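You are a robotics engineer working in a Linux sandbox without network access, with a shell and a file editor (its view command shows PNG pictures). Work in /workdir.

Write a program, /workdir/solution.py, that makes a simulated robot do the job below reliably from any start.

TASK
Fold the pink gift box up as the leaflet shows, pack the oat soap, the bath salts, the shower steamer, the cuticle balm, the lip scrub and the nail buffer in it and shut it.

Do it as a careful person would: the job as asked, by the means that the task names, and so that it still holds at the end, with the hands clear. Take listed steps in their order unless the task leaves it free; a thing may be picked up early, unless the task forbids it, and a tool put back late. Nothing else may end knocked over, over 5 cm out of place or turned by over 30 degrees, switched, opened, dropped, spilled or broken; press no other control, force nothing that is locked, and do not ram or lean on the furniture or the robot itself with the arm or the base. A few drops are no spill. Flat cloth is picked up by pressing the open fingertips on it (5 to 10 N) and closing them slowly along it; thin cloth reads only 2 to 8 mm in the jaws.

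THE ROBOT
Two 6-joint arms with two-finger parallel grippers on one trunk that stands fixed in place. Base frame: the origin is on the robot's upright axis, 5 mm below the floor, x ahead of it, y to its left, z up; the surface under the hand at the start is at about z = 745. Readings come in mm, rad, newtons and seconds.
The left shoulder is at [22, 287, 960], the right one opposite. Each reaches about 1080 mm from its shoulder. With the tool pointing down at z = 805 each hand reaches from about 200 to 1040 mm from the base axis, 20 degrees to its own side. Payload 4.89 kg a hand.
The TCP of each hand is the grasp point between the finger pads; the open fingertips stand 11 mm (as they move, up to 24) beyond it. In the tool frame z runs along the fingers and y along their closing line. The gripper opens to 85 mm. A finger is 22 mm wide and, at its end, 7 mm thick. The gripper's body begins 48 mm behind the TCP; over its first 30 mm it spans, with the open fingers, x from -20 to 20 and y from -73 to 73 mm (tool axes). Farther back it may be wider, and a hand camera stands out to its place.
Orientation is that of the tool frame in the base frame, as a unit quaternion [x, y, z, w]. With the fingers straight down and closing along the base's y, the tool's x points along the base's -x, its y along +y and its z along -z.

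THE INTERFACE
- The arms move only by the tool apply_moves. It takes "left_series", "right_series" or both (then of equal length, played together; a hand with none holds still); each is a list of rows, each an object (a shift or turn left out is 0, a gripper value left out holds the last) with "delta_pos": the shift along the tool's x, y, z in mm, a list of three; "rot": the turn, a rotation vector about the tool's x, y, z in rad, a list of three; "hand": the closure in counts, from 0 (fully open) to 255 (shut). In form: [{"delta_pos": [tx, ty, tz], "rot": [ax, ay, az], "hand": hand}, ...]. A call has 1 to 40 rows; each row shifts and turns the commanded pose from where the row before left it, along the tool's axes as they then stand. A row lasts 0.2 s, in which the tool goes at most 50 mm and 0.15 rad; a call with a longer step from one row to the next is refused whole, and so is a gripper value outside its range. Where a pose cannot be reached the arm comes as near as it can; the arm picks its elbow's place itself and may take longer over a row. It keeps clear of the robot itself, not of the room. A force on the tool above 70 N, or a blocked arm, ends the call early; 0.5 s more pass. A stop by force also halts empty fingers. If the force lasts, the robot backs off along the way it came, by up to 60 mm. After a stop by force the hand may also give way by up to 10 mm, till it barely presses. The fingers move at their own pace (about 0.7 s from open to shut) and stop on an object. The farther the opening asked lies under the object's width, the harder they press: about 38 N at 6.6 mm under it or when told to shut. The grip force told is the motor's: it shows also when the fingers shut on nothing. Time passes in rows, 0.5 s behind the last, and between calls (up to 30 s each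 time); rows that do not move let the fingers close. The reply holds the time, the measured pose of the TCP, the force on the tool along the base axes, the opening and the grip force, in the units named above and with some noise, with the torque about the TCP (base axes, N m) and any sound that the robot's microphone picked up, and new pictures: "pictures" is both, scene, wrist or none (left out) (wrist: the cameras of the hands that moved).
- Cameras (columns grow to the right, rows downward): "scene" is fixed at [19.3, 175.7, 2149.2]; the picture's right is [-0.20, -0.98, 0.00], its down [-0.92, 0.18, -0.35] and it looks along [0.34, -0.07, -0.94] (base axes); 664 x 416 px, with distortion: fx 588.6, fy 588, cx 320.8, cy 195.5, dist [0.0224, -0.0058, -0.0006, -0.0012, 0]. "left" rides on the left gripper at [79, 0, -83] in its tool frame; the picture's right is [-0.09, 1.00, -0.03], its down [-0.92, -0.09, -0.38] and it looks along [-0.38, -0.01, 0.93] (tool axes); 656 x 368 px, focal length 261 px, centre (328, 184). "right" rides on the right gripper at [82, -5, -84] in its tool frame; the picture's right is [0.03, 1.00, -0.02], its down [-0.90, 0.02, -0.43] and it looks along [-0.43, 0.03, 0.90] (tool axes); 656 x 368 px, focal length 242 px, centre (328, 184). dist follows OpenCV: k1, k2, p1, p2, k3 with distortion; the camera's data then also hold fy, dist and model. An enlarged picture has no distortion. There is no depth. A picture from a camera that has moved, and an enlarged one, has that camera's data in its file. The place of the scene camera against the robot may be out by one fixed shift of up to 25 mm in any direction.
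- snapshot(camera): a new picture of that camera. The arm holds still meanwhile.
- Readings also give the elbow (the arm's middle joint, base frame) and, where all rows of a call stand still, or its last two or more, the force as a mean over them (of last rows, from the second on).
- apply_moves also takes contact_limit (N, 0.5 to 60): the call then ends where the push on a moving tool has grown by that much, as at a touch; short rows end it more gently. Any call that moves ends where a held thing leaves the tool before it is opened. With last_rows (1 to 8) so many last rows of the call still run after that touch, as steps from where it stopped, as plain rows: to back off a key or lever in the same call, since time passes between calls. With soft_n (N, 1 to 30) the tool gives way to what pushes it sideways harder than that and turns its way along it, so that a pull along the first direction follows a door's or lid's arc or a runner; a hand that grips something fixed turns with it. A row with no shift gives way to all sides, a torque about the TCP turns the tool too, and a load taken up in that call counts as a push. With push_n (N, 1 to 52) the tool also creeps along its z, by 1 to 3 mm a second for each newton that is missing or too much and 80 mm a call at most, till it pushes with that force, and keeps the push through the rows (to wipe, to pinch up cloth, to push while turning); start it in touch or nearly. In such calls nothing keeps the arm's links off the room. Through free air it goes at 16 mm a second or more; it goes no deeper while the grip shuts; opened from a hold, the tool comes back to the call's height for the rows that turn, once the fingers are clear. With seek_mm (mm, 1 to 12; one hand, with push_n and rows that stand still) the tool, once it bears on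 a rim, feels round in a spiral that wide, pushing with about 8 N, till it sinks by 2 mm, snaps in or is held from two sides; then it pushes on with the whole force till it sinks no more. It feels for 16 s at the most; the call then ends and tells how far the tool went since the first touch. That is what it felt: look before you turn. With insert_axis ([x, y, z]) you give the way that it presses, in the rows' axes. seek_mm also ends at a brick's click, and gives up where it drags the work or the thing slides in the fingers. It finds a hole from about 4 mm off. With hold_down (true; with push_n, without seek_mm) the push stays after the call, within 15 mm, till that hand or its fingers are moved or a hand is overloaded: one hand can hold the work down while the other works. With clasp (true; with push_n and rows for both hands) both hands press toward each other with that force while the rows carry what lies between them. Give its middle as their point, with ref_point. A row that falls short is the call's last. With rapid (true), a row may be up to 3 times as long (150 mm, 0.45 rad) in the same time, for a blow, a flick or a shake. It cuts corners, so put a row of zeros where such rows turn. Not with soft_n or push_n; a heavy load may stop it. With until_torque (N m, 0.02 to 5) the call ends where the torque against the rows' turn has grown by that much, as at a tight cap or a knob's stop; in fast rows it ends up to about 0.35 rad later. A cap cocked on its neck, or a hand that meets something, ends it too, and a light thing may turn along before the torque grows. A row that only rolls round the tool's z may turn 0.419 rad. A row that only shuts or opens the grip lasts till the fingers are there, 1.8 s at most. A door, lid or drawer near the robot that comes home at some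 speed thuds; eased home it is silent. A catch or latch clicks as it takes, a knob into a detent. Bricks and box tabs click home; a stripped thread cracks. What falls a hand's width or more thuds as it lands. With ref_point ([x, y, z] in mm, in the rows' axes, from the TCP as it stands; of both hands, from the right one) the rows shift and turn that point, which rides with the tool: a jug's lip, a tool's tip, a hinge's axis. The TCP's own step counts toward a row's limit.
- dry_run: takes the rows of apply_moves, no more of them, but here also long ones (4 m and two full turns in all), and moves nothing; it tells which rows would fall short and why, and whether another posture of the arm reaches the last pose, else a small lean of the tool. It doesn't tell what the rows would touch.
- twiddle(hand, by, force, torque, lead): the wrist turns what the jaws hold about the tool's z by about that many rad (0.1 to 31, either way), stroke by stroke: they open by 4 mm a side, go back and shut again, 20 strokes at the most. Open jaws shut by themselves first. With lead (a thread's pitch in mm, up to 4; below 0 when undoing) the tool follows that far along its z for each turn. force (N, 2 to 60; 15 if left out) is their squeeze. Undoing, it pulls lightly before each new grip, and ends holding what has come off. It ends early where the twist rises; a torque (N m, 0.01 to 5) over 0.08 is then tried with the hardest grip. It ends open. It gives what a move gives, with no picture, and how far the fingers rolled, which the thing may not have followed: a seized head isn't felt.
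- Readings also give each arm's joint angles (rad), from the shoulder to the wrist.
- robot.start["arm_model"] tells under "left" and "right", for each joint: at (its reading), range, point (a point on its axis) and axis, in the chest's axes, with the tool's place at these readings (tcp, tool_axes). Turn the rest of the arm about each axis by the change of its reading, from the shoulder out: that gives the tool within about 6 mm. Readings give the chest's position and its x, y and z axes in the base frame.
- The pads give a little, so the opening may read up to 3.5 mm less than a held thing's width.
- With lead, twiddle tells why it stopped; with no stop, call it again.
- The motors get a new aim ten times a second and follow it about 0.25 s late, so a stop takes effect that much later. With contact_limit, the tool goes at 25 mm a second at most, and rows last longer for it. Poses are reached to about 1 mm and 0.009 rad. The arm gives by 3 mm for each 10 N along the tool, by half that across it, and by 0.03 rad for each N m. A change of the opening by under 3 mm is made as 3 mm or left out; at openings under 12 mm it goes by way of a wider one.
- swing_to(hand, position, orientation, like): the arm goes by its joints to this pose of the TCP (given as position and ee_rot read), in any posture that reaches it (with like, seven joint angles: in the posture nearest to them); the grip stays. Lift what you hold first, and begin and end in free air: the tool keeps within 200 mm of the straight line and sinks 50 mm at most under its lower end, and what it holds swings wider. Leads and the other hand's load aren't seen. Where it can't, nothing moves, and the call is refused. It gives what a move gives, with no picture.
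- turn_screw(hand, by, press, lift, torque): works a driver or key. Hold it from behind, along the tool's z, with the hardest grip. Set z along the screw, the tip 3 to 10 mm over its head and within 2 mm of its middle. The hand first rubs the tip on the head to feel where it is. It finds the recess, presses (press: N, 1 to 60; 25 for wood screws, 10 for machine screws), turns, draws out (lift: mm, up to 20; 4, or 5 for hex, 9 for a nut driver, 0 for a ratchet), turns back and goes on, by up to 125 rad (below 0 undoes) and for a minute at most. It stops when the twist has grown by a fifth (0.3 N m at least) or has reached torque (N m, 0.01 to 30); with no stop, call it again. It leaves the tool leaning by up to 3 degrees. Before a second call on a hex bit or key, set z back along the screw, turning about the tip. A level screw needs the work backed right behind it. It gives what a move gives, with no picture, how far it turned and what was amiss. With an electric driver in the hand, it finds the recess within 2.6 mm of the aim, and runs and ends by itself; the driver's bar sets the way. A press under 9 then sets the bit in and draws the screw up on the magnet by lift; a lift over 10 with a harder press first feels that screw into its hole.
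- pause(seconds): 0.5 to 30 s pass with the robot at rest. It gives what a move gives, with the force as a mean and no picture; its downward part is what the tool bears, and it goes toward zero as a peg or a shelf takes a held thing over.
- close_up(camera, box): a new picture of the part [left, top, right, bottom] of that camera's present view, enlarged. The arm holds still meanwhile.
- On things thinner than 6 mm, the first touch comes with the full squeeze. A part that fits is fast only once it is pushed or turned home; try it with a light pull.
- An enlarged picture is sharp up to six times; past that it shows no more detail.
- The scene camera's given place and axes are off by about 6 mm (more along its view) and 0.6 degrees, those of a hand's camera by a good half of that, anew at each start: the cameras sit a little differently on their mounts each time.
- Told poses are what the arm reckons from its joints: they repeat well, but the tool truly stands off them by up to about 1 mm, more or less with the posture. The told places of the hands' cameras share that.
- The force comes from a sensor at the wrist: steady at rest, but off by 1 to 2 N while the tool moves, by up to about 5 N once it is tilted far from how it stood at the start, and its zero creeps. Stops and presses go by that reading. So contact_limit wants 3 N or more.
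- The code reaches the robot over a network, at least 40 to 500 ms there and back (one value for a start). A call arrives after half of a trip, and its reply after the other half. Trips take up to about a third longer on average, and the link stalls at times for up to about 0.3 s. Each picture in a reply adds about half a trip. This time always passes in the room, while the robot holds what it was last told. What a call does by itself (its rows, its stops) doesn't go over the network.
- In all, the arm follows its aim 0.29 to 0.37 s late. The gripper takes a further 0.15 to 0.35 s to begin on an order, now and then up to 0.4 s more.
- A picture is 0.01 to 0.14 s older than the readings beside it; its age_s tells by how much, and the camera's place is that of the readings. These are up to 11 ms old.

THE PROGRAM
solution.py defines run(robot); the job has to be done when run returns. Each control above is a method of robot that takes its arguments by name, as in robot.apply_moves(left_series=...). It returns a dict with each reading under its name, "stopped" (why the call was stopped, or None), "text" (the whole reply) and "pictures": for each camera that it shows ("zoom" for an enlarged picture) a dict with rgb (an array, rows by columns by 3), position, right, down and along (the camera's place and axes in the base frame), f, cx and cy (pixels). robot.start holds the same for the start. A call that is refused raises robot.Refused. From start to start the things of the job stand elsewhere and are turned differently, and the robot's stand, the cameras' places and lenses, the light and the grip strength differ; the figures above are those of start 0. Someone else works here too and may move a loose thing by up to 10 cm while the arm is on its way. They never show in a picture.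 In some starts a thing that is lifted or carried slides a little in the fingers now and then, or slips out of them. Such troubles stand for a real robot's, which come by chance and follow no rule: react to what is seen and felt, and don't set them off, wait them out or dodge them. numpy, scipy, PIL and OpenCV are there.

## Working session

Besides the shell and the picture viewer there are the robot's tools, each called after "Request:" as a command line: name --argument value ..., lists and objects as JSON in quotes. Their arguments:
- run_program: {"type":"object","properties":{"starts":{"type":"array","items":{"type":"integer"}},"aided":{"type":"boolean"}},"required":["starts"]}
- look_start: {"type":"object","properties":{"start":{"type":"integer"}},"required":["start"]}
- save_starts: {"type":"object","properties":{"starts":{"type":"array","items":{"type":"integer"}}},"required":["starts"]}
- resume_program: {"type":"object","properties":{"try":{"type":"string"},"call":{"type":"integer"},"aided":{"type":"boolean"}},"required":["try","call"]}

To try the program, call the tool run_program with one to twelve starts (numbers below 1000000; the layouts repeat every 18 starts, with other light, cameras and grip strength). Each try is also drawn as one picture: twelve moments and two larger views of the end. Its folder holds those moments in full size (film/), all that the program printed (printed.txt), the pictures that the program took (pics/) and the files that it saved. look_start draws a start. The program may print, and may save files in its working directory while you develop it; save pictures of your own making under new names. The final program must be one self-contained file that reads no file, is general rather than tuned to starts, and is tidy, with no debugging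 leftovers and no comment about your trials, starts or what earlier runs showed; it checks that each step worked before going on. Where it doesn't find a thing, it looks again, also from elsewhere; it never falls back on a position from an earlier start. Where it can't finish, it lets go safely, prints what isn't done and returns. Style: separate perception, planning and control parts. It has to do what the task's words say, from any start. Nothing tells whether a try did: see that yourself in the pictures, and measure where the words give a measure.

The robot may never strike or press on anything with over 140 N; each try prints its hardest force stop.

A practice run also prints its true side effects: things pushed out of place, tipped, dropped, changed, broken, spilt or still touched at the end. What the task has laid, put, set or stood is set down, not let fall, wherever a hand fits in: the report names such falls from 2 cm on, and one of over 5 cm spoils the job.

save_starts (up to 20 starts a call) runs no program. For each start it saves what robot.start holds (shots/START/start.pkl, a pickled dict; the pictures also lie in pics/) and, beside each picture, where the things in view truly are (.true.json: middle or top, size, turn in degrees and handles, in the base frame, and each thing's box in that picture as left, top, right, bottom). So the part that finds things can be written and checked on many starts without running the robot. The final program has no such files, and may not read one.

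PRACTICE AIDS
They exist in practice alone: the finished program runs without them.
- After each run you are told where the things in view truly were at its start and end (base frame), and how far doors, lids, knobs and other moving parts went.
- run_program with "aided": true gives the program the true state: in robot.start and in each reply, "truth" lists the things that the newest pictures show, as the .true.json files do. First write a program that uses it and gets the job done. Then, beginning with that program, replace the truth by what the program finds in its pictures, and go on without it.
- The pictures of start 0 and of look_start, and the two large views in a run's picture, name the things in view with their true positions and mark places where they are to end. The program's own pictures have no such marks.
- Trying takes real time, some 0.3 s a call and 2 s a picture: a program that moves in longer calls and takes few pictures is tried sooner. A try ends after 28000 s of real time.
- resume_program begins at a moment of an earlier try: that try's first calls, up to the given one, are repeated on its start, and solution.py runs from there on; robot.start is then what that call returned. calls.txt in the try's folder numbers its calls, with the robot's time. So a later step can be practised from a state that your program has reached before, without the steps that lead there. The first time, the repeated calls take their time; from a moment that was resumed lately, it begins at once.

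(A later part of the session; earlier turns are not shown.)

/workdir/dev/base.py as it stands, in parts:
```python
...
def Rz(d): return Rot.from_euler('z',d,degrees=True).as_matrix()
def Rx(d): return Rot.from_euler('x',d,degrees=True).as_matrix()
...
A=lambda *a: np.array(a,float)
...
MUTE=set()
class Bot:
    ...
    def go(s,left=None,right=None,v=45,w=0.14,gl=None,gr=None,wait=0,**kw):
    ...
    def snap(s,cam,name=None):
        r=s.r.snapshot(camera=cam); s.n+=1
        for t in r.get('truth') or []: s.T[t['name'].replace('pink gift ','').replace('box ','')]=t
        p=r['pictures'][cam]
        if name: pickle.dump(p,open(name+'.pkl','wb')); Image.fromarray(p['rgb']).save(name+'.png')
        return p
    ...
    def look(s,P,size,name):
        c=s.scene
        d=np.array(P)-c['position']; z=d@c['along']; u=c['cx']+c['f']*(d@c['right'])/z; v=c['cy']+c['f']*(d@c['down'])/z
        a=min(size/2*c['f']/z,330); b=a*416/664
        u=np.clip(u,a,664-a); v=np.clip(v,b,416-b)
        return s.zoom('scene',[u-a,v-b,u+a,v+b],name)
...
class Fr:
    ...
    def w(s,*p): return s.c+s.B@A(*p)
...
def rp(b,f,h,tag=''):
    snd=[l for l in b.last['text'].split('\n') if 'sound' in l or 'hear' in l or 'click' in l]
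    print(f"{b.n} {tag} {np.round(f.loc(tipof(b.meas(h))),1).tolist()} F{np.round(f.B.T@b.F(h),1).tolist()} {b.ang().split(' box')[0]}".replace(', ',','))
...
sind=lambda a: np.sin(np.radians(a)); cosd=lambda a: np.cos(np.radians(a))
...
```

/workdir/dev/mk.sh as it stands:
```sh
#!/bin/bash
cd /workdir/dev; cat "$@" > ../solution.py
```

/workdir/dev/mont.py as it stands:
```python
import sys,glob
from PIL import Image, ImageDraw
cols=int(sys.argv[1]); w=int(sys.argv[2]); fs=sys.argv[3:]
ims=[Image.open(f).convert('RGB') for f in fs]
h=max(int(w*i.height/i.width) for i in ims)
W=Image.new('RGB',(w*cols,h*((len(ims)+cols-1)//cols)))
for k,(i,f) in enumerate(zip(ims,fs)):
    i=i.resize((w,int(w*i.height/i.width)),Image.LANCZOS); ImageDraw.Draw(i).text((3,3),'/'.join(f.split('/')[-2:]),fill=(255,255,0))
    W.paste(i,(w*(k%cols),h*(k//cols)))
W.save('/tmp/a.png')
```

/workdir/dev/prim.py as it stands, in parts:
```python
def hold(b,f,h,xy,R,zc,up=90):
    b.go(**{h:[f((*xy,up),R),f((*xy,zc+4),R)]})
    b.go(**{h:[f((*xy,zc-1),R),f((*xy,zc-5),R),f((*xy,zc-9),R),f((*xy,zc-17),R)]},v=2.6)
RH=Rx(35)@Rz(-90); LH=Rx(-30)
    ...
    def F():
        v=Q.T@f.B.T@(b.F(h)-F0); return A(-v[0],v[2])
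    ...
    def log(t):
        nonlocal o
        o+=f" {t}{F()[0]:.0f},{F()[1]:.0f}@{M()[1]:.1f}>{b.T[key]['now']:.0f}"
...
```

Request:
resume_program --try "046_start9" --call 224 --aided true

```text
start 9: the program ran to its end; ended at 594 s after 30 calls; force stops 0; side effects: none; picture: runs/048_start9/film.png
truly, at the start (base frame, mm): pink gift box middle [640.0, 192.0, 736.0], turned 6.0 degrees; oat soap middle [556.0, -88.0, 752.0], turned 32.0 degrees; pink gift box inside top [639.0, 193.0, 737.0], turned 6.0 degrees; bath salts middle [559.0, -170.0, 754.0], turned 64.0 degrees; shower steamer middle [621.0, -116.0, 753.0], turned -39.0 degrees; cuticle balm middle [635.0, -201.0, 751.0], turned 93.0 degrees; lip scrub middle [730.0, -97.0, 753.0], turned -72.0 degrees; nail buffer middle [740.0, -189.0, 752.0], turned 29.0 degrees; gift board middle [639.0, -139.0, 738.0], turned -98.0 degrees; pink gift box left side middle [518.0, 179.0, 736.0], turned to 0.0 degrees (shut 90.0, open 0.0); pink gift box left back ear middle [507.0, 294.0, 736.0], turned to 0.0 degrees (shut 90.0, open 0.0); pink gift box back wall middle [628.0, 307.0, 736.0], turned to -0.0 degrees (shut 90.0, open 0.0); pink gift box left front ear middle [530.0, 64.0, 736.0], turned to -0.0 degrees (shut 90.0, open 0.0); pink gift box front wall middle [651.0, 77.0, 736.0], turned to -0.0 degrees (shut 90.0, open 0.0); pink gift box left lid wing middle [503.0, 411.0, 736.0], turned to 0.0 degrees (shut 90.0, open 0.0); pink gift box wall top middle [654.0, 48.0, 736.0], turned to -0.0 degrees (shut 90.0, open 0.0)
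truly, at the end (base frame, mm): pink gift box middle [647.0, 191.0, 736.0], turned 3.0 degrees; oat soap middle [556.0, -88.0, 752.0], turned 32.0 degrees; pink gift box inside top [647.0, 192.0, 737.0], turned 3.0 degrees; bath salts middle [559.0, -170.0, 754.0], turned 64.0 degrees; shower steamer middle [621.0, -116.0, 753.0], turned -39.0 degrees; cuticle balm middle [635.0, -201.0, 751.0], turned 93.0 degrees; lip scrub middle [730.0, -97.0, 753.0], turned -72.0 degrees; nail buffer middle [740.0, -189.0, 752.0], turned 29.0 degrees; pink gift box lid flap middle [651.0, 130.0, 859.0], turned to 95.0 degrees (shut 90.0, open 0.0); gift board middle [639.0, -139.0, 738.0], turned -98.0 degrees; pink gift box lid middle [646.0, 213.0, 834.0], turned to 63.5 degrees (shut 90.0, open 0.0); pink gift box wall top middle [652.0, 104.0, 788.0], turned to 91.2 degrees (shut 90.0, open 0.0); pink gift box right lid wing middle [737.0, 204.0, 818.0], turned to 94.6 degrees (shut 90.0, open 0.0); pink gift box left lid wing middle [555.0, 193.0, 818.0], turned to 93.0 degrees (shut 90.0, open 0.0); pink gift box front wall middle [652.0, 102.0, 763.0], turned to 89.5 degrees (shut 90.0, open 0.0); pink gift box inner wall middle [652.0, 107.0, 763.0], turned to 88.0 degrees (shut 90.0, open 0.0)
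truly, parts that move: pink gift box left side turns from 90 (shut) to 0 (open) degrees: 0 at the start, 0 to 90.5 on the way, 90.5 at the end; pink gift box left back ear turns from 90 (shut) to 0 (open) degrees: 0 at the start, 0 to 90.6 on the way, 90.6 at the end; pink gift box back wall turns from 90 (shut) to 0 (open) degrees: -0 at the start, -0 to 20.9 on the way, 20.9 at the end; pink gift box left front ear turns from 90 (shut) to 0 (open) degrees: -0 at the start, -0 to 89.6 on the way, 89.6 at the end; pink gift box front wall turns from 90 (shut) to 0 (open) degrees: -0 at the start, -0 to 90.3 on the way, 89.5 at the end; pink gift box left lid wing turns from 90 (shut) to 0 (open) degrees: 0 at the start, 0 to 93 on the way, 93 at the end; pink gift box wall top turns from 90 (shut) to 0 (open) degrees: -0 at the start, -0 to 91.2 on the way, 91.2 at the end; pink gift box inner wall turns from 90 (shut) to 0 (open) degrees: 88 at the start, 88 to 88 on the way, 88 at the end
6 hold L[0.0,333.5,41.4] F[-0.7,1.1,0.0] R[0.4,-88.4,54.5] F[1.7,0.5,8.7] ls=90 lbe=91 bw=21 rs=90 rbe=92 lf=95 lid=-2 rlw=95 box=[647.0,191.0,736.0],3.0,0
9 60 L[0.0,-27.0,124.5] F[-0.9,1.4,0.0] R[0.5,-88.1,54.5] F[-0.6,0.5,9.7] ls=90 lbe=91 bw=21 rs=90 rbe=92 lf=95 lid=59 rlw=95 llw=93 box=[647.0,191.0,736.0],3.0,0
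11 l70 L[0.3,-37.7,102.5] F[-0.2,3.1,2.7] R[0.4,-88.2,54.5] F[-0.2,0.3,9.5] ls=90 lbe=91 bw=21 rs=90 rbe=92 lf=95 lid=69 rlw=95 llw=93 box=[647.0,191.0,736.0],3.0,0
13 l75 L[0.1,-42.2,89.0] F[-0.7,0.2,0.5] R[0.6,-88.2,54.5] F[-0.1,-0.1,9.9] ls=90 lbe=91 bw=21 rs=90 rbe=92 lf=104 lid=75 rlw=95 llw=93 box=[647.0,191.0,736.0],3.0,0
15 l78 L[0.7,-44.1,81.9] F[-1.3,1.5,1.0] R[0.6,-88.2,54.5] F[0.2,0.1,9.7] ls=90 lbe=91 bw=21 rs=90 rbe=92 lf=106 lid=79 rlw=95 llw=93 box=[647.0,191.0,736.0],3.0,0
17 l81 L[0.5,-45.9,74.4] F[-0.2,2.3,2.4] R[0.6,-88.3,54.5] F[-0.4,-0.5,9.7] ls=90 lbe=91 bw=21 rs=90 rbe=92 lf=112 lid=82 rlw=95 llw=93 box=[647.0,191.0,736.0],3.0,0
20 l86 L[0.7,-47.4,61.9] F[-0.2,0.8,0.4] R[0.1,-108.1,79.6] F[1.2,1.7,1.6] ls=90 lbe=91 bw=21 rs=90 rbe=92 lf=96 lid=88 rlw=95 llw=93 box=[647.0,191.0,736.0],3.0,0
22 l89 L[0.8,-47.2,54.3] F[-0.9,1.4,0.3] R[0.1,-108.1,79.6] F[1.1,1.6,1.4] ls=90 lbe=91 bw=21 rs=90 rbe=92 lf=96 lid=92 rlw=95 llw=93 box=[647.0,191.0,736.0],3.0,0
24 l90.5 L[0.8,-47.3,53.6] F[-2.8,1.4,8.5] R[-0.1,-108.0,79.8] F[1.0,1.4,1.5] ls=90 lbe=91 bw=21 rs=90 rbe=92 lf=96 lid=92 rlw=95 llw=93 box=[647.0,191.0,736.0],3.0,0
26 l92 L[0.8,-47.4,53.4] F[-4.6,1.4,16.0] R[-0.2,-108.0,79.9] F[1.2,1.5,1.7] ls=90 lbe=91 bw=21 rs=90 rbe=92 lf=96 lid=92 rlw=95 llw=93 box=[647.0,191.0,736.0],3.0,0
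29 free L[0.2,-29.3,253.3] F[0.3,-0.3,-0.3] R[-0.7,-247.9,149.2] F[0.5,1.8,1.6] ls=90 lbe=91 bw=21 rs=90 rbe=92 lf=95 lid=64 rlw=95 llw=93 box=[647.0,191.0,736.0],3.0,0
```

```bash
cd /workdir
python3 dev/mont.py 2 664 runs/048_start9/pressed.png runs/048_start9/free.png
```

```text
(no output)
```

View /tmp/a.png

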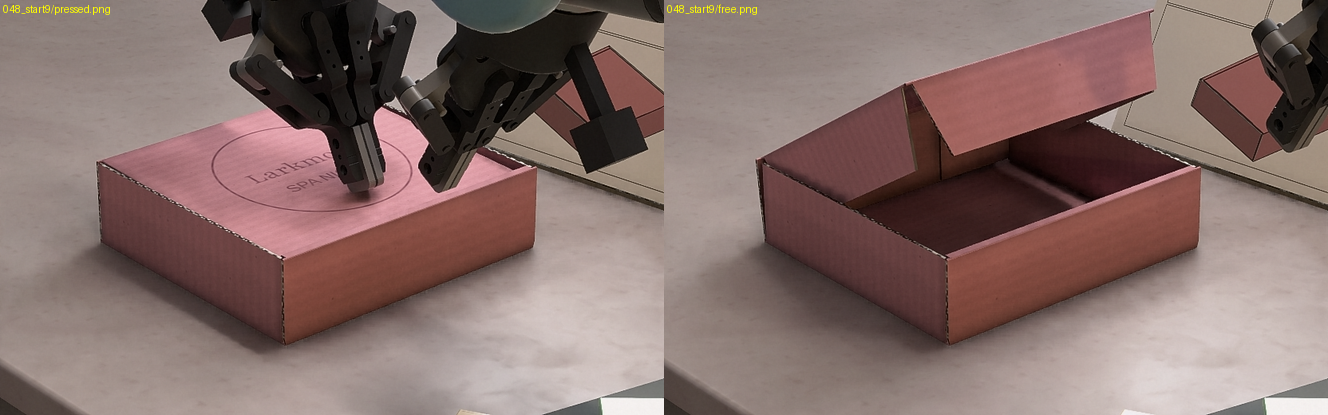

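```bash
cd /workdir && cat > dev/e3.py <<'E'
def run(robot):
    b=Bot(robot); b.scene=b.snap('scene'); b.snap('left'); b.snap('right')
    MUTE.update(['left front ear','right front ear','front wall','inner wall','wall top','left side','right side','left back ear','right back ear','left lid wing','right lid wing'])
    f=Fr((647,191.5,735),3.1)
    L=lambda y,z,t: f((0,y,z),Rx(-t)@Rz(-90),(-11,0,24),255)
    S=lambda y,z: f((0,y,z),Rx(30)@Rz(90),(1,0,24),255)
    def see(t):
        b.snap('scene'); rp(b,f,'left',t)
    b.go(right=f((0,150,150),RH),gr=255); hold(b,f,'right',(0,172),RH,4,110)
    V=lambda a: f((0,313.5+36*cosd(a)-sind(a),.8+36*sind(a)+cosd(a)),Rx(-8)@Rz(-90),(11,0,24),255)
    b.go(left=[f((0,300,90),Rx(-8)@Rz(-90),(11,0,24)),V(108)]+[V(a) for a in (90,70,50,30,15)],v=30); see('open')
    b.go(left=[V(40),V(70),V(100),f((0,310,90),Rx(-8)@Rz(-90),(11,0,24)),L(380,200,0)],wait=150); see('tuck')
    b.go(right=[f((0,172,30),RH),f((0,120,130),RH)],pictures='wrist'); see('released')
    b.go(left=[L(360,120,25),L(360,60,25),L(360,8,25)],right=[f((0,-100,120),Rx(30)),S(-90.5,80),S(-90.5,57)])
    b.go(right=[S(-90.5,53.8),S(-89.8,51)],v=2)
    b.go(left=[L(360,12,25),L(300,12,25)]+[L(89.7+205*cosd(a),205*sind(a),25) for a in (12,25,40,60,80,90)],v=25); see('up')
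    K=lambda lam,r=146: L(89.7-r*sind(lam)+cosd(lam),52.3+r*cosd(lam)+sind(lam),25)
    b.go(left=[K(l) for l in (10,20,30,40,50)],v=15); see('50')
    for lam in (60,65,70,75,81):
        b.go(left=K(lam),v=6); see(f'l{lam}')
        if np.linalg.norm(b.F('left'))>15: b.look(f.w(0,-60,60),300,'stuck'); return
    b.go(right=S(-110,80))
    for lam in (86,89,90.5):
        b.go(left=K(lam),v=4); see(f'l{lam}')
        if np.linalg.norm(b.F('left'))>20: break
    b.go(left=L(-40,250,0),right=S(-250,150),wait=10,pictures='wrist'); see('free'); b.look(f.w(0,0,30),400,'free')
E
sed -i 's/L(360,8,25)/L(360,14,25)/' dev/e3.py; dev/mk.sh base.py prim.py e3.py
```

```text
(no output)
```

Request:
resume_program --try "046_start9" --call 224 --aided true

```text
start 9: the program ran to its end; ended at 645 s after 41 calls; force stops 0; side effects: none; picture: runs/049_start9/film.png
truly, at the start (base frame, mm): pink gift box middle [640.0, 192.0, 736.0], turned 6.0 degrees; oat soap middle [556.0, -88.0, 752.0], turned 32.0 degrees; pink gift box inside top [639.0, 193.0, 737.0], turned 6.0 degrees; bath salts middle [559.0, -170.0, 754.0], turned 64.0 degrees; shower steamer middle [621.0, -116.0, 753.0], turned -39.0 degrees; cuticle balm middle [635.0, -201.0, 751.0], turned 93.0 degrees; lip scrub middle [730.0, -97.0, 753.0], turned -72.0 degrees; nail buffer middle [740.0, -189.0, 752.0], turned 29.0 degrees; gift board middle [639.0, -139.0, 738.0], turned -98.0 degrees; pink gift box left side middle [518.0, 179.0, 736.0], turned to 0.0 degrees (shut 90.0, open 0.0); pink gift box left back ear middle [507.0, 294.0, 736.0], turned to 0.0 degrees (shut 90.0, open 0.0); pink gift box back wall middle [628.0, 307.0, 736.0], turned to -0.0 degrees (shut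 90.0, open 0.0); pink gift box left front ear middle [530.0, 64.0, 736.0], turned to -0.0 degrees (shut 90.0, open 0.0); pink gift box front wall middle [651.0, 77.0, 736.0], turned to -0.0 degrees (shut 90.0, open 0.0); pink gift box left lid wing middle [503.0, 411.0, 736.0], turned to 0.0 degrees (shut 90.0, open 0.0); pink gift box wall top middle [654.0, 48.0, 736.0], turned to -0.0 degrees (shut 90.0, open 0.0)
truly, at the end (base frame, mm): pink gift box middle [648.0, 198.0, 736.0], turned 3.0 degrees; oat soap middle [556.0, -88.0, 752.0], turned 32.0 degrees; pink gift box inside top [648.0, 200.0, 737.0], turned 3.0 degrees; bath salts middle [559.0, -170.0, 754.0], turned 64.0 degrees; shower steamer middle [621.0, -116.0, 753.0], turned -39.0 degrees; cuticle balm middle [635.0, -201.0, 751.0], turned 93.0 degrees; lip scrub middle [730.0, -97.0, 753.0], turned -72.0 degrees; nail buffer middle [740.0, -189.0, 752.0], turned 29.0 degrees; pink gift box lid flap middle [651.0, 128.0, 891.0], turned to -8.5 degrees (shut 90.0, open 0.0); gift board middle [639.0, -139.0, 738.0], turned -98.0 degrees; pink gift box lid middle [647.0, 219.0, 833.0], turned to 64.3 degrees (shut 90.0, open 0.0); pink gift box wall top middle [652.0, 111.0, 788.0], turned to 91.2 degrees (shut 90.0, open 0.0); pink gift box left lid wing middle [556.0, 200.0, 817.0], turned to 92.8 degrees (shut 90.0, open 0.0); pink gift box right lid wing middle [738.0, 210.0, 817.0], turned to 94.3 degrees (shut 90.0, open 0.0); pink gift box front wall middle [652.0, 109.0, 763.0], turned to 89.5 degrees (shut 90.0, open 0.0); pink gift box left front ear middle [586.0, 108.0, 762.0], turned to 89.6 degrees (shut 90.0, open 0.0)
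truly, parts that move: pink gift box left side turns from 90 (shut) to 0 (open) degrees: 0 at the start, 0 to 90.5 on the way, 90.5 at the end; pink gift box left back ear turns from 90 (shut) to 0 (open) degrees: 0 at the start, 0 to 90.6 on the way, 90.6 at the end; pink gift box back wall turns from 90 (shut) to 0 (open) degrees: -0 at the start, -0 to 20.9 on the way, 20.2 at the end; pink gift box left front ear turns from 90 (shut) to 0 (open) degrees: -0 at the start, -0 to 89.6 on the way, 89.6 at the end; pink gift box front wall turns from 90 (shut) to 0 (open) degrees: -0 at the start, -0 to 89.9 on the way, 89.5 at the end; pink gift box left lid wing turns from 90 (shut) to 0 (open) degrees: 0 at the start, 0 to 93 on the way, 92.8 at the end; pink gift box wall top turns from 90 (shut) to 0 (open) degrees: -0 at the start, -0 to 91.2 on the way, 91.2 at the end; pink gift box inner wall turns from 90 (shut) to 0 (open) degrees: 88 at the start, 88 to 88.1 on the way, 88 at the end
8 open [0.9,336.1,13.6] F[-0.1,-0.3,0.1] bw=18 lf=17
13 tuck [-0.3,390.3,200.2] F[-0.0,-0.2,-0.2] bw=18 lf=46
15 released [0.9,390.7,199.1] F[0.5,-0.0,-0.2] bw=20 lf=46
19 up [-0.4,99.2,202.4] F[-0.3,0.4,0.3] bw=20 lid=7 lf=49
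21 50 [-0.0,-11.7,144.5] F[-0.5,1.6,0.3] bw=20 lid=49 lf=49
23 l60 [-0.5,-26.5,123.5] F[-1.0,0.4,-0.5] bw=20 lid=59 lf=49
25 l65 [0.2,-30.6,114.1] F[-1.8,5.6,4.1] bw=20 lid=64 lf=45
27 l70 [0.3,-37.0,101.4] F[0.7,2.4,1.8] bw=20 lid=75 lf=5
29 l75 [-0.0,-41.3,88.6] F[0.1,1.0,1.8] bw=20 lid=80 lf=-21
31 l81 [-0.3,-44.7,73.9] F[0.6,1.0,1.0] bw=20 lid=85 lf=-43
34 l86 [0.4,-45.8,61.4] F[-0.1,0.8,2.3] bw=20 lid=90 lf=-50
36 l89 [0.1,-46.1,56.3] F[-2.9,3.8,8.1] bw=20 lid=92 lf=-57
38 l90.5 [0.3,-45.4,53.0] F[-2.5,4.3,9.1] bw=20 lid=95 lf=-66
40 free [0.0,-28.6,252.1] F[0.2,-0.3,0.1] bw=20 lid=64 lf=-8
```

```bash
cd /workdir
python3 - <<'E'
s=open('/workdir/dev/e3.py').read()
s=s.replace("(90,70,50,30,15)","(90,70,55)").replace("V(40),V(70)","V(70)").replace(",wait=150","")
s=s.replace("""(10,20,30,40,50)],v=15); see('50')
    for lam in (60,65,70,75,81):""","""(10,20,30,40,50,58)],v=15); see('58')
    for lam,t in ((60,20),(63,10),(66,3)):
        b.go(left=K(lam),right=S(-90.5+t/43,51,t),w=.08); see(f'l{lam}')
    for lam in (70,75,81):""")
s=s.replace("S=lambda y,z: f((0,y,z),Rx(30)","S=lambda y,z,t=30: f((0,y,z),Rx(t)").replace("r=146","r=125").replace("+sind(lam),25)","+sind(lam),min(38,25+lam/4))").replace("b.go(right=S(-110,80))","b.go(right=[S(-92,58,3),S(-120,80,20)])")
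open('/workdir/dev/e3.py','w').write(s)
E
dev/mk.sh base.py prim.py e3.py
```

```text
(no output)
```

Request:
resume_program --try "046_start9" --call 224 --aided true

```text
start 9: the program ran to its end; ended at 603 s after 31 calls; force stops 0; side effects: gift box roll is still touched; gift box lid is still touched; gift box flap is still touched; picture: runs/050_start9/film.png
truly, at the start (base frame, mm): pink gift box middle [640.0, 192.0, 736.0], turned 6.0 degrees; oat soap middle [556.0, -88.0, 752.0], turned 32.0 degrees; pink gift box inside top [639.0, 193.0, 737.0], turned 6.0 degrees; bath salts middle [559.0, -170.0, 754.0], turned 64.0 degrees; shower steamer middle [621.0, -116.0, 753.0], turned -39.0 degrees; cuticle balm middle [635.0, -201.0, 751.0], turned 93.0 degrees; lip scrub middle [730.0, -97.0, 753.0], turned -72.0 degrees; nail buffer middle [740.0, -189.0, 752.0], turned 29.0 degrees; gift board middle [639.0, -139.0, 738.0], turned -98.0 degrees; pink gift box left side middle [518.0, 179.0, 736.0], turned to 0.0 degrees (shut 90.0, open 0.0); pink gift box left back ear middle [507.0, 294.0, 736.0], turned to 0.0 degrees (shut 90.0, open 0.0); pink gift box back wall middle [628.0, 307.0, 736.0], turned to -0.0 degrees (shut 90.0, open 0.0); pink gift box left front ear middle [530.0, 64.0, 736.0], turned to -0.0 degrees (shut 90.0, open 0.0); pink gift box front wall middle [651.0, 77.0, 736.0], turned to -0.0 degrees (shut 90.0, open 0.0); pink gift box left lid wing middle [503.0, 411.0, 736.0], turned to 0.0 degrees (shut 90.0, open 0.0); pink gift box wall top middle [654.0, 48.0, 736.0], turned to -0.0 degrees (shut 90.0, open 0.0)
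truly, at the end (base frame, mm): pink gift box middle [647.0, 191.0, 736.0], turned 3.0 degrees; oat soap middle [556.0, -88.0, 752.0], turned 32.0 degrees; pink gift box inside top [647.0, 192.0, 737.0], turned 3.0 degrees; bath salts middle [559.0, -170.0, 754.0], turned 64.0 degrees; shower steamer middle [621.0, -116.0, 753.0], turned -39.0 degrees; cuticle balm middle [635.0, -201.0, 751.0], turned 93.0 degrees; lip scrub middle [730.0, -97.0, 753.0], turned -72.0 degrees; nail buffer middle [740.0, -189.0, 752.0], turned 29.0 degrees; pink gift box lid flap middle [652.0, 115.0, 794.0], turned to 103.6 degrees (shut 90.0, open 0.0); pink gift box wall top middle [652.0, 104.0, 788.0], turned to 91.2 degrees (shut 90.0, open 0.0); pink gift box lid middle [647.0, 198.0, 802.0], turned to 82.6 degrees (shut 90.0, open 0.0); pink gift box front wall middle [652.0, 101.0, 763.0], turned to 89.3 degrees (shut 90.0, open 0.0); pink gift box inner wall middle [652.0, 107.0, 763.0], turned to 88.0 degrees (shut 90.0, open 0.0); pink gift box left front ear middle [586.0, 100.0, 762.0], turned to 89.6 degrees (shut 90.0, open 0.0); pink gift box left lid wing middle [556.0, 185.0, 783.0], turned to 93.0 degrees (shut 90.0, open 0.0); pink gift box right side middle [743.0, 197.0, 762.0], turned to 90.2 degrees (shut 90.0, open 0.0)
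truly, parts that move: pink gift box left side turns from 90 (shut) to 0 (open) degrees: 0 at the start, 0 to 90.5 on the way, 90.5 at the end; pink gift box left back ear turns from 90 (shut) to 0 (open) degrees: 0 at the start, 0 to 90.6 on the way, 90.6 at the end; pink gift box back wall turns from 90 (shut) to 0 (open) degrees: -0 at the start, -0 to 90.5 on the way, 90.4 at the end; pink gift box left front ear turns from 90 (shut) to 0 (open) degrees: -0 at the start, -0 to 89.6 on the way, 89.6 at the end; pink gift box front wall turns from 90 (shut) to 0 (open) degrees: -0 at the start, -0 to 90 on the way, 89.3 at the end; pink gift box left lid wing turns from 90 (shut) to 0 (open) degrees: 0 at the start, 0 to 93 on the way, 93 at the end; pink gift box wall top turns from 90 (shut) to 0 (open) degrees: -0 at the start, -0 to 91.2 on the way, 91.2 at the end; pink gift box inner wall turns from 90 (shut) to 0 (open) degrees: 88 at the start, 88 to 88 on the way, 88 at the end
8 open [1.0,321.0,33.4] F[0.0,0.4,-0.5] bw=18 lf=58
10 tuck [-0.1,390.2,200.6] F[-0.6,-0.3,-0.4] bw=18 lf=77
12 released [1.0,390.0,199.8] F[0.5,-0.3,-0.6] bw=20 lf=77
16 up [-0.0,99.6,202.2] F[-0.6,1.2,0.2] bw=20 lid=7 lf=78
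18 58 [0.3,-7.6,115.2] F[-0.5,1.4,1.2] bw=90 lid=58 lf=78
20 l60 [-0.2,-9.4,111.7] F[-0.9,0.8,0.5] bw=90 lid=60 lf=78
22 l63 [0.2,-12.9,105.8] F[-0.5,2.4,1.8] bw=90 lid=64 lf=94
24 l66 [-0.2,-15.6,99.5] F[-0.4,1.6,1.4] bw=90 lid=68 lf=103
26 l70 [0.2,-19.4,91.9] F[-0.0,1.7,0.6] bw=90 lid=72 lf=106
28 l75 [0.1,-21.1,83.5] F[-1.4,5.0,6.6] bw=90 lid=77 lf=106
30 l81 [0.1,-20.0,77.4] F[-5.3,14.0,23.2] bw=90 lid=82 lf=104
```

```bash
cd /workdir && python3 - <<'E'
s=open('/workdir/dev/e3.py').read()
s=s.replace("((60,20),(63,10),(66,3))","((60,20),(63,12),(68,10),(73,14),(78,26))").replace("for lam in (70,75,81):","for lam in ():").replace("[S(-92,58,3),S(-120,80,20)]","[S(-93,57,26),S(-120,80,26)]").replace("(86,89,90.5)","(83,88,90.5)").replace("wait=10,","wait=25,")
open('/workdir/dev/e3.py','w').write(s)
E
dev/mk.sh base.py prim.py e3.py; tail -22 dev/e3.py
```

```text
    def see(t):
        b.snap('scene'); rp(b,f,'left',t)
    b.go(right=f((0,150,150),RH),gr=255); hold(b,f,'right',(0,172),RH,4,110)
    V=lambda a: f((0,313.5+36*cosd(a)-sind(a),.8+36*sind(a)+cosd(a)),Rx(-8)@Rz(-90),(11,0,24),255)
    b.go(left=[f((0,300,90),Rx(-8)@Rz(-90),(11,0,24)),V(108)]+[V(a) for a in (90,70,55)],v=30); see('open')
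    b.go(left=[V(70),V(100),f((0,310,90),Rx(-8)@Rz(-90),(11,0,24)),L(380,200,0)]); see('tuck')
    b.go(right=[f((0,172,30),RH),f((0,120,130),RH)],pictures='wrist'); see('released')
    b.go(left=[L(360,120,25),L(360,60,25),L(360,14,25)],right=[f((0,-100,120),Rx(30)),S(-90.5,80),S(-90.5,57)])
    b.go(right=[S(-90.5,53.8),S(-89.8,51)],v=2)
    b.go(left=[L(360,12,25),L(300,12,25)]+[L(89.7+205*cosd(a),205*sind(a),25) for a in (12,25,40,60,80,90)],v=25); see('up')
    K=lambda lam,r=125: L(89.7-r*sind(lam)+cosd(lam),52.3+r*cosd(lam)+sind(lam),min(38,25+lam/4))
    b.go(left=[K(l) for l in (10,20,30,40,50,58)],v=15); see('58')
    for lam,t in ((60,20),(63,12),(68,10),(73,14),(78,26)):
        b.go(left=K(lam),right=S(-90.5+t/43,51,t),w=.08); see(f'l{lam}')
    for lam in ():
        b.go(left=K(lam),v=6); see(f'l{lam}')
        if np.linalg.norm(b.F('left'))>15: b.look(f.w(0,-60,60),300,'stuck'); return
    b.go(right=[S(-93,57,26),S(-120,80,26)])
    for lam in (83,88,90.5):
        b.go(left=K(lam),v=4); see(f'l{lam}')
        if np.linalg.norm(b.F('left'))>20: break
    b.go(left=L(-40,250,0),right=S(-250,150),wait=25,pictures='wrist'); see('free'); b.look(f.w(0,0,30),400,'free')
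```

Request:
resume_program --try "046_start9" --call 224 --aided true

```text
start 9: the program ran to its end; ended at 615 s after 38 calls; force stops 0; side effects: none; picture: runs/051_start9/film.png
truly, at the start (base frame, mm): pink gift box middle [640.0, 192.0, 736.0], turned 6.0 degrees; oat soap middle [556.0, -88.0, 752.0], turned 32.0 degrees; pink gift box inside top [639.0, 193.0, 737.0], turned 6.0 degrees; bath salts middle [559.0, -170.0, 754.0], turned 64.0 degrees; shower steamer middle [621.0, -116.0, 753.0], turned -39.0 degrees; cuticle balm middle [635.0, -201.0, 751.0], turned 93.0 degrees; lip scrub middle [730.0, -97.0, 753.0], turned -72.0 degrees; nail buffer middle [740.0, -189.0, 752.0], turned 29.0 degrees; gift board middle [639.0, -139.0, 738.0], turned -98.0 degrees; pink gift box left side middle [518.0, 179.0, 736.0], turned to 0.0 degrees (shut 90.0, open 0.0); pink gift box left back ear middle [507.0, 294.0, 736.0], turned to 0.0 degrees (shut 90.0, open 0.0); pink gift box back wall middle [628.0, 307.0, 736.0], turned to -0.0 degrees (shut 90.0, open 0.0); pink gift box left front ear middle [530.0, 64.0, 736.0], turned to -0.0 degrees (shut 90.0, open 0.0); pink gift box front wall middle [651.0, 77.0, 736.0], turned to -0.0 degrees (shut 90.0, open 0.0); pink gift box left lid wing middle [503.0, 411.0, 736.0], turned to 0.0 degrees (shut 90.0, open 0.0); pink gift box wall top middle [654.0, 48.0, 736.0], turned to -0.0 degrees (shut 90.0, open 0.0)
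truly, at the end (base frame, mm): pink gift box middle [647.0, 191.0, 736.0], turned 3.0 degrees; oat soap middle [556.0, -88.0, 752.0], turned 32.0 degrees; pink gift box inside top [647.0, 193.0, 737.0], turned 3.0 degrees; bath salts middle [559.0, -170.0, 754.0], turned 64.0 degrees; shower steamer middle [621.0, -116.0, 753.0], turned -39.0 degrees; cuticle balm middle [635.0, -201.0, 751.0], turned 93.0 degrees; lip scrub middle [730.0, -97.0, 753.0], turned -72.0 degrees; nail buffer middle [740.0, -189.0, 752.0], turned 29.0 degrees; pink gift box lid flap middle [651.0, 132.0, 863.0], turned to 95.1 degrees (shut 90.0, open 0.0); gift board middle [639.0, -139.0, 738.0], turned -98.0 degrees; pink gift box lid middle [646.0, 214.0, 835.0], turned to 62.4 degrees (shut 90.0, open 0.0); pink gift box wall top middle [652.0, 104.0, 788.0], turned to 91.2 degrees (shut 90.0, open 0.0); pink gift box right lid wing middle [737.0, 205.0, 820.0], turned to 94.5 degrees (shut 90.0, open 0.0); pink gift box left lid wing middle [555.0, 194.0, 820.0], turned to 93.0 degrees (shut 90.0, open 0.0); pink gift box front wall middle [652.0, 102.0, 763.0], turned to 89.5 degrees (shut 90.0, open 0.0); pink gift box left front ear middle [586.0, 100.0, 762.0], turned to 89.6 degrees (shut 90.0, open 0.0)
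truly, parts that move: pink gift box left side turns from 90 (shut) to 0 (open) degrees: 0 at the start, 0 to 90.5 on the way, 90.5 at the end; pink gift box left back ear turns from 90 (shut) to 0 (open) degrees: 0 at the start, 0 to 90.6 on the way, 90.6 at the end; pink gift box back wall turns from 90 (shut) to 0 (open) degrees: -0 at the start, -0 to 90.5 on the way, 90.5 at the end; pink gift box left front ear turns from 90 (shut) to 0 (open) degrees: -0 at the start, -0 to 89.6 on the way, 89.6 at the end; pink gift box front wall turns from 90 (shut) to 0 (open) degrees: -0 at the start, -0 to 90 on the way, 89.5 at the end; pink gift box left lid wing turns from 90 (shut) to 0 (open) degrees: 0 at the start, 0 to 93 on the way, 93 at the end; pink gift box wall top turns from 90 (shut) to 0 (open) degrees: -0 at the start, -0 to 91.2 on the way, 91.2 at the end; pink gift box inner wall turns from 90 (shut) to 0 (open) degrees: 88 at the start, 88 to 88.1 on the way, 88 at the end
8 open [0.8,321.3,33.8] F[-0.1,0.0,-0.2] bw=18 lf=57
10 tuck [-0.0,390.5,201.2] F[-0.7,0.1,-0.5] bw=18 lf=77
12 released [1.1,390.4,200.0] F[0.8,-0.1,-0.5] bw=20 lf=77
16 up [0.4,99.6,202.2] F[-0.8,1.3,0.5] bw=20 lid=7 lf=78
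18 58 [0.1,-7.8,114.7] F[-0.9,1.5,1.1] bw=90 lid=58 lf=78
20 l60 [-0.1,-9.5,111.4] F[0.0,0.7,1.2] bw=90 lid=60 lf=79
22 l63 [0.4,-12.9,105.5] F[-0.7,1.1,0.3] bw=90 lid=64 lf=93
24 l68 [0.0,-17.8,95.9] F[-0.1,1.7,0.7] bw=90 lid=70 lf=102
26 l73 [-0.1,-21.0,85.6] F[-0.9,1.3,1.1] bw=90 lid=76 lf=106
28 l78 [0.2,-24.0,75.9] F[0.1,2.0,2.2] bw=90 lid=81 lf=110
31 l83 [0.8,-26.3,64.2] F[-0.2,1.3,0.8] bw=90 lid=88 lf=96
33 l88 [0.3,-26.7,56.6] F[-1.5,1.7,7.7] bw=90 lid=92 lf=96
35 l90.5 [0.3,-26.6,56.2] F[-4.8,0.6,19.8] bw=90 lid=92 lf=96
37 free [0.1,-29.1,252.9] F[0.2,-0.2,0.3] bw=90 lid=62 lf=95
```

```bash
cd /workdir
python3 - <<'E'
s=open('/workdir/dev/e3.py').read()
s=s.replace("(90,70,55)","(90,70,50,23)").replace("[V(70),V(100),f((0,310,90),Rx(-8)@Rz(-90),(11,0,24)),L(380,200,0)]","[V(45),V(70),V(100),f((0,310,70),Rx(-8)@Rz(-90),(11,0,24)),L(362,70,8),L(362,20,8),L(330,24,8),L(310,30,8),L(330,40,8),L(380,200,0)]")
open('/workdir/dev/e3.py','w').write(s)
E
dev/mk.sh base.py prim.py e3.py
```

```text
(no output)
```

Request:
resume_program --try "046_start9" --call 224 --aided true

```text
start 9: the program ran to its end; ended at 616 s after 38 calls; force stops 0; side effects: none; picture: runs/052_start9/film.png
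truly, at the start (base frame, mm): pink gift box middle [640.0, 192.0, 736.0], turned 6.0 degrees; oat soap middle [556.0, -88.0, 752.0], turned 32.0 degrees; pink gift box inside top [639.0, 193.0, 737.0], turned 6.0 degrees; bath salts middle [559.0, -170.0, 754.0], turned 64.0 degrees; shower steamer middle [621.0, -116.0, 753.0], turned -39.0 degrees; cuticle balm middle [635.0, -201.0, 751.0], turned 93.0 degrees; lip scrub middle [730.0, -97.0, 753.0], turned -72.0 degrees; nail buffer middle [740.0, -189.0, 752.0], turned 29.0 degrees; gift board middle [639.0, -139.0, 738.0], turned -98.0 degrees; pink gift box left side middle [518.0, 179.0, 736.0], turned to 0.0 degrees (shut 90.0, open 0.0); pink gift box left back ear middle [507.0, 294.0, 736.0], turned to 0.0 degrees (shut 90.0, open 0.0); pink gift box back wall middle [628.0, 307.0, 736.0], turned to -0.0 degrees (shut 90.0, open 0.0); pink gift box left front ear middle [530.0, 64.0, 736.0], turned to -0.0 degrees (shut 90.0, open 0.0); pink gift box front wall middle [651.0, 77.0, 736.0], turned to -0.0 degrees (shut 90.0, open 0.0); pink gift box left lid wing middle [503.0, 411.0, 736.0], turned to 0.0 degrees (shut 90.0, open 0.0); pink gift box wall top middle [654.0, 48.0, 736.0], turned to -0.0 degrees (shut 90.0, open 0.0)
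truly, at the end (base frame, mm): pink gift box middle [647.0, 191.0, 736.0], turned 3.0 degrees; oat soap middle [556.0, -88.0, 752.0], turned 32.0 degrees; bath salts middle [559.0, -170.0, 754.0], turned 64.0 degrees; shower steamer middle [621.0, -116.0, 753.0], turned -39.0 degrees; cuticle balm middle [635.0, -201.0, 751.0], turned 93.0 degrees; lip scrub middle [730.0, -97.0, 753.0], turned -72.0 degrees; nail buffer middle [740.0, -189.0, 752.0], turned 29.0 degrees; gift board middle [639.0, -139.0, 738.0], turned -98.0 degrees; pink gift box wall top middle [652.0, 104.0, 788.0], turned to 91.2 degrees (shut 90.0, open 0.0); pink gift box front wall middle [653.0, 102.0, 763.0], turned to 89.5 degrees (shut 90.0, open 0.0); pink gift box lid middle [647.0, 197.0, 789.0], turned to 92.1 degrees (shut 90.0, open 0.0); pink gift box inner wall middle [652.0, 107.0, 763.0], turned to 88.0 degrees (shut 90.0, open 0.0); pink gift box lid flap middle [652.0, 110.0, 767.0], turned to 87.7 degrees (shut 90.0, open 0.0); pink gift box left front ear middle [586.0, 100.0, 762.0], turned to 89.6 degrees (shut 90.0, open 0.0); pink gift box left lid wing middle [556.0, 188.0, 768.0], turned to 93.0 degrees (shut 90.0, open 0.0); pink gift box right lid wing middle [738.0, 198.0, 768.0], turned to 94.5 degrees (shut 90.0, open 0.0)
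truly, parts that move: pink gift box left side turns from 90 (shut) to 0 (open) degrees: 0 at the start, 0 to 90.5 on the way, 90.5 at the end; pink gift box left back ear turns from 90 (shut) to 0 (open) degrees: 0 at the start, 0 to 90.6 on the way, 90.6 at the end; pink gift box back wall turns from 90 (shut) to 0 (open) degrees: -0 at the start, -0 to 90.5 on the way, 90.5 at the end; pink gift box left front ear turns from 90 (shut) to 0 (open) degrees: -0 at the start, -0 to 89.6 on the way, 89.6 at the end; pink gift box front wall turns from 90 (shut) to 0 (open) degrees: -0 at the start, -0 to 90.4 on the way, 89.5 at the end; pink gift box left lid wing turns from 90 (shut) to 0 (open) degrees: 0 at the start, 0 to 93 on the way, 93 at the end; pink gift box wall top turns from 90 (shut) to 0 (open) degrees: -0 at the start, -0 to 91.2 on the way, 91.2 at the end; pink gift box inner wall turns from 90 (shut) to 0 (open) degrees: 88 at the start, 88 to 88 on the way, 88 at the end
8 open [0.8,334.0,18.2] F[-0.5,0.4,0.6] bw=18 lf=25
10 tuck [-0.7,390.6,200.9] F[0.1,-0.0,-0.6] bw=18 lf=72
12 released [1.0,390.5,199.7] F[0.3,0.2,0.4] bw=20 lf=72
16 up [0.2,99.1,201.8] F[-0.9,1.3,0.3] bw=20 lid=7 lf=72
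18 58 [0.0,-7.4,114.9] F[-0.1,0.6,0.3] bw=90 lid=58 lf=72
20 l60 [0.2,-9.3,112.1] F[-0.6,3.2,3.0] bw=90 lid=60 lf=74
22 l63 [-0.1,-12.5,106.5] F[-1.1,4.1,3.2] bw=90 lid=63 lf=91
24 l68 [-0.1,-17.6,95.2] F[-0.9,1.9,1.5] bw=90 lid=70 lf=104
26 l73 [-0.2,-21.3,85.6] F[0.2,0.9,0.9] bw=90 lid=76 lf=105
28 l78 [-0.0,-23.3,75.5] F[-0.5,2.2,2.1] bw=90 lid=82 lf=108
31 l83 [0.3,-26.3,64.3] F[0.5,1.2,0.3] bw=90 lid=88 lf=92
33 l88 [0.3,-26.1,56.5] F[-2.3,4.6,8.9] bw=90 lid=92 lf=89
35 l90.5 [0.3,-26.1,56.3] F[-5.8,4.4,22.5] bw=90 lid=92 lf=89
37 free [-0.4,-29.0,253.0] F[-0.5,-0.4,0.1] bw=90 lid=92 lf=88
```

```bash
cd /workdir && cp dev/e3.py dev/e3_close.py
python3 dev/mont.py 3 664 runs/052_start9/free.png $(ls runs/052_start9/pics/*left.png | tail -1) $(ls runs/052_start9/pics/*right.png | tail -1)
```

```text
(no output)
```

View /tmp/a.png

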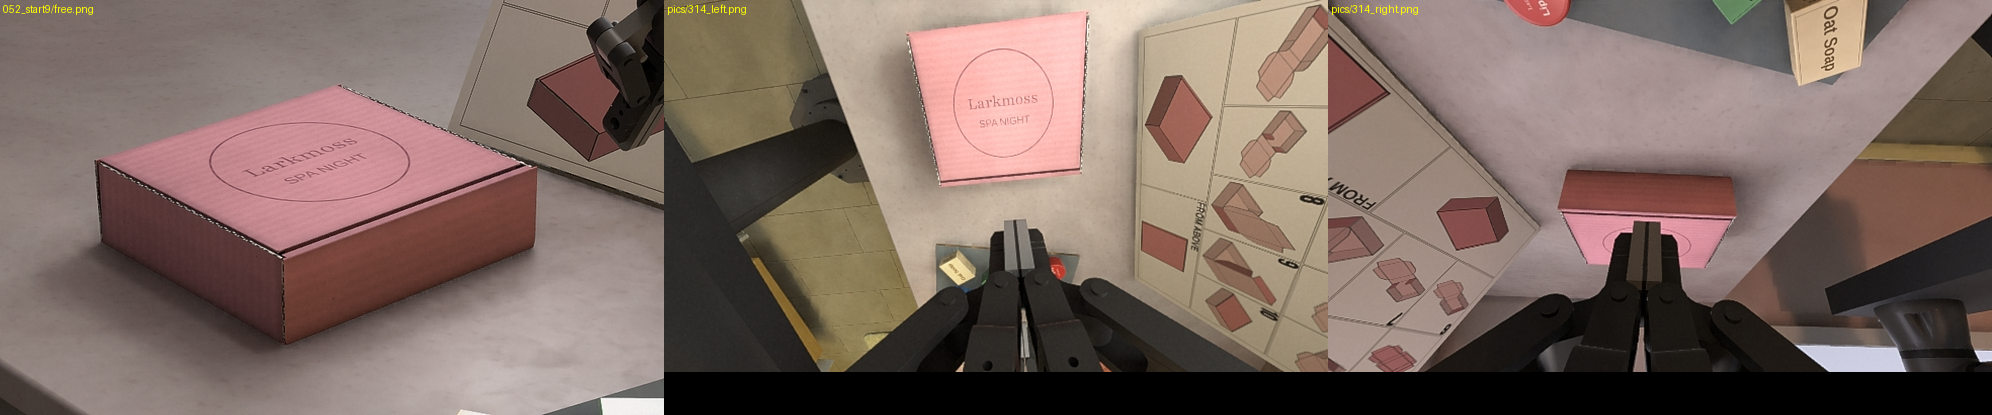

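```bash
cd /workdir
python3 dev/mont.py 6 330 $(for i in $(seq 0 17); do echo shots/$i/pics/000_left.png shots/$i/pics/000_right.png; done); cat runs/052_start9/pics/314_left.json; python3 -c "
import pickle; s=pickle.load(open('shots/9/start.pkl','rb')); print({k:(type(v).__name__) for k,v in s['pictures']['left'].items()})
for i in list(range(20))+[25,31,43,49,1013,50007]:
    s=pickle.load(open(f'shots/{i}/start.pkl','rb')); print(i,[(s['pictures'][c]['rgb'].shape[:2],round(s['pictures'][c]['f']),s['pictures'][c].get('dist')) for c in ('left','right')],end='; ')"
```

```text
{"position": [640.0, 245.6, 1098.0], "right": [0.9989, -0.0476, -0.0043], "down": [-0.0407, -0.8954, 0.4434], "along": [-0.0249, -0.4428, -0.8963], "f": 247.6, "cx": 328.0, "cy": 184.0, "age_s": 0.137}{'position': 'ndarray', 'right': 'ndarray', 'down': 'ndarray', 'along': 'ndarray', 'f': 'float', 'cx': 'float', 'cy': 'float', 'age_s': 'float', 'rgb': 'ndarray'}
0 [((368, 656), 261, None), ((368, 656), 242, None)]; 1 [((368, 656), 254, None), ((368, 656), 231, None)]; 2 [((368, 656), 236, None), ((368, 656), 228, None)]; 3 [((368, 656), 230, None), ((368, 656), 236, None)]; 4 [((368, 656), 269, None), ((368, 656), 283, None)]; 5 [((368, 656), 245, None), ((368, 656), 278, None)]; 6 [((368, 656), 254, None), ((368, 656), 236, None)]; 7 [((368, 656), 262, None), ((368, 656), 254, None)]; 8 [((368, 656), 240, None), ((368, 656), 270, None)]; 9 [((368, 656), 248, None), ((368, 656), 288, None)]; 10 [((368, 656), 282, None), ((368, 656), 264, None)]; 11 [((368, 656), 273, None), ((368, 656), 239, None)]; 12 [((368, 656), 276, None), ((368, 656), 280, None)]; 13 [((368, 656), 289, None), ((368, 656), 288, None)]; 14 [((368, 656), 268, None), ((368, 656), 265, None)]; 15 [((368, 656), 267, None), ((368,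 656), 235, None)]; 16 [((368, 656), 267, None), ((368, 656), 238, None)]; 17 [((368, 656), 278, None), ((368, 656), 246, None)]; 18 [((368, 656), 290, None), ((368, 656), 289, None)]; 19 [((368, 656), 239, None), ((368, 656), 233, None)]; 25 [((368, 656), 231, None), ((368, 656), 230, None)]; 31 [((368, 656), 239, None), ((368, 656), 229, None)]; 43 [((368, 656), 260, None), ((368, 656), 259, None)]; 49 [((368, 656), 277, None), ((368, 656), 268, None)]; 1013 [((368, 656), 244, None), ((368, 656), 228, None)]; 50007 [((368, 656), 240, None), ((368, 656), 243, None)]; 
```

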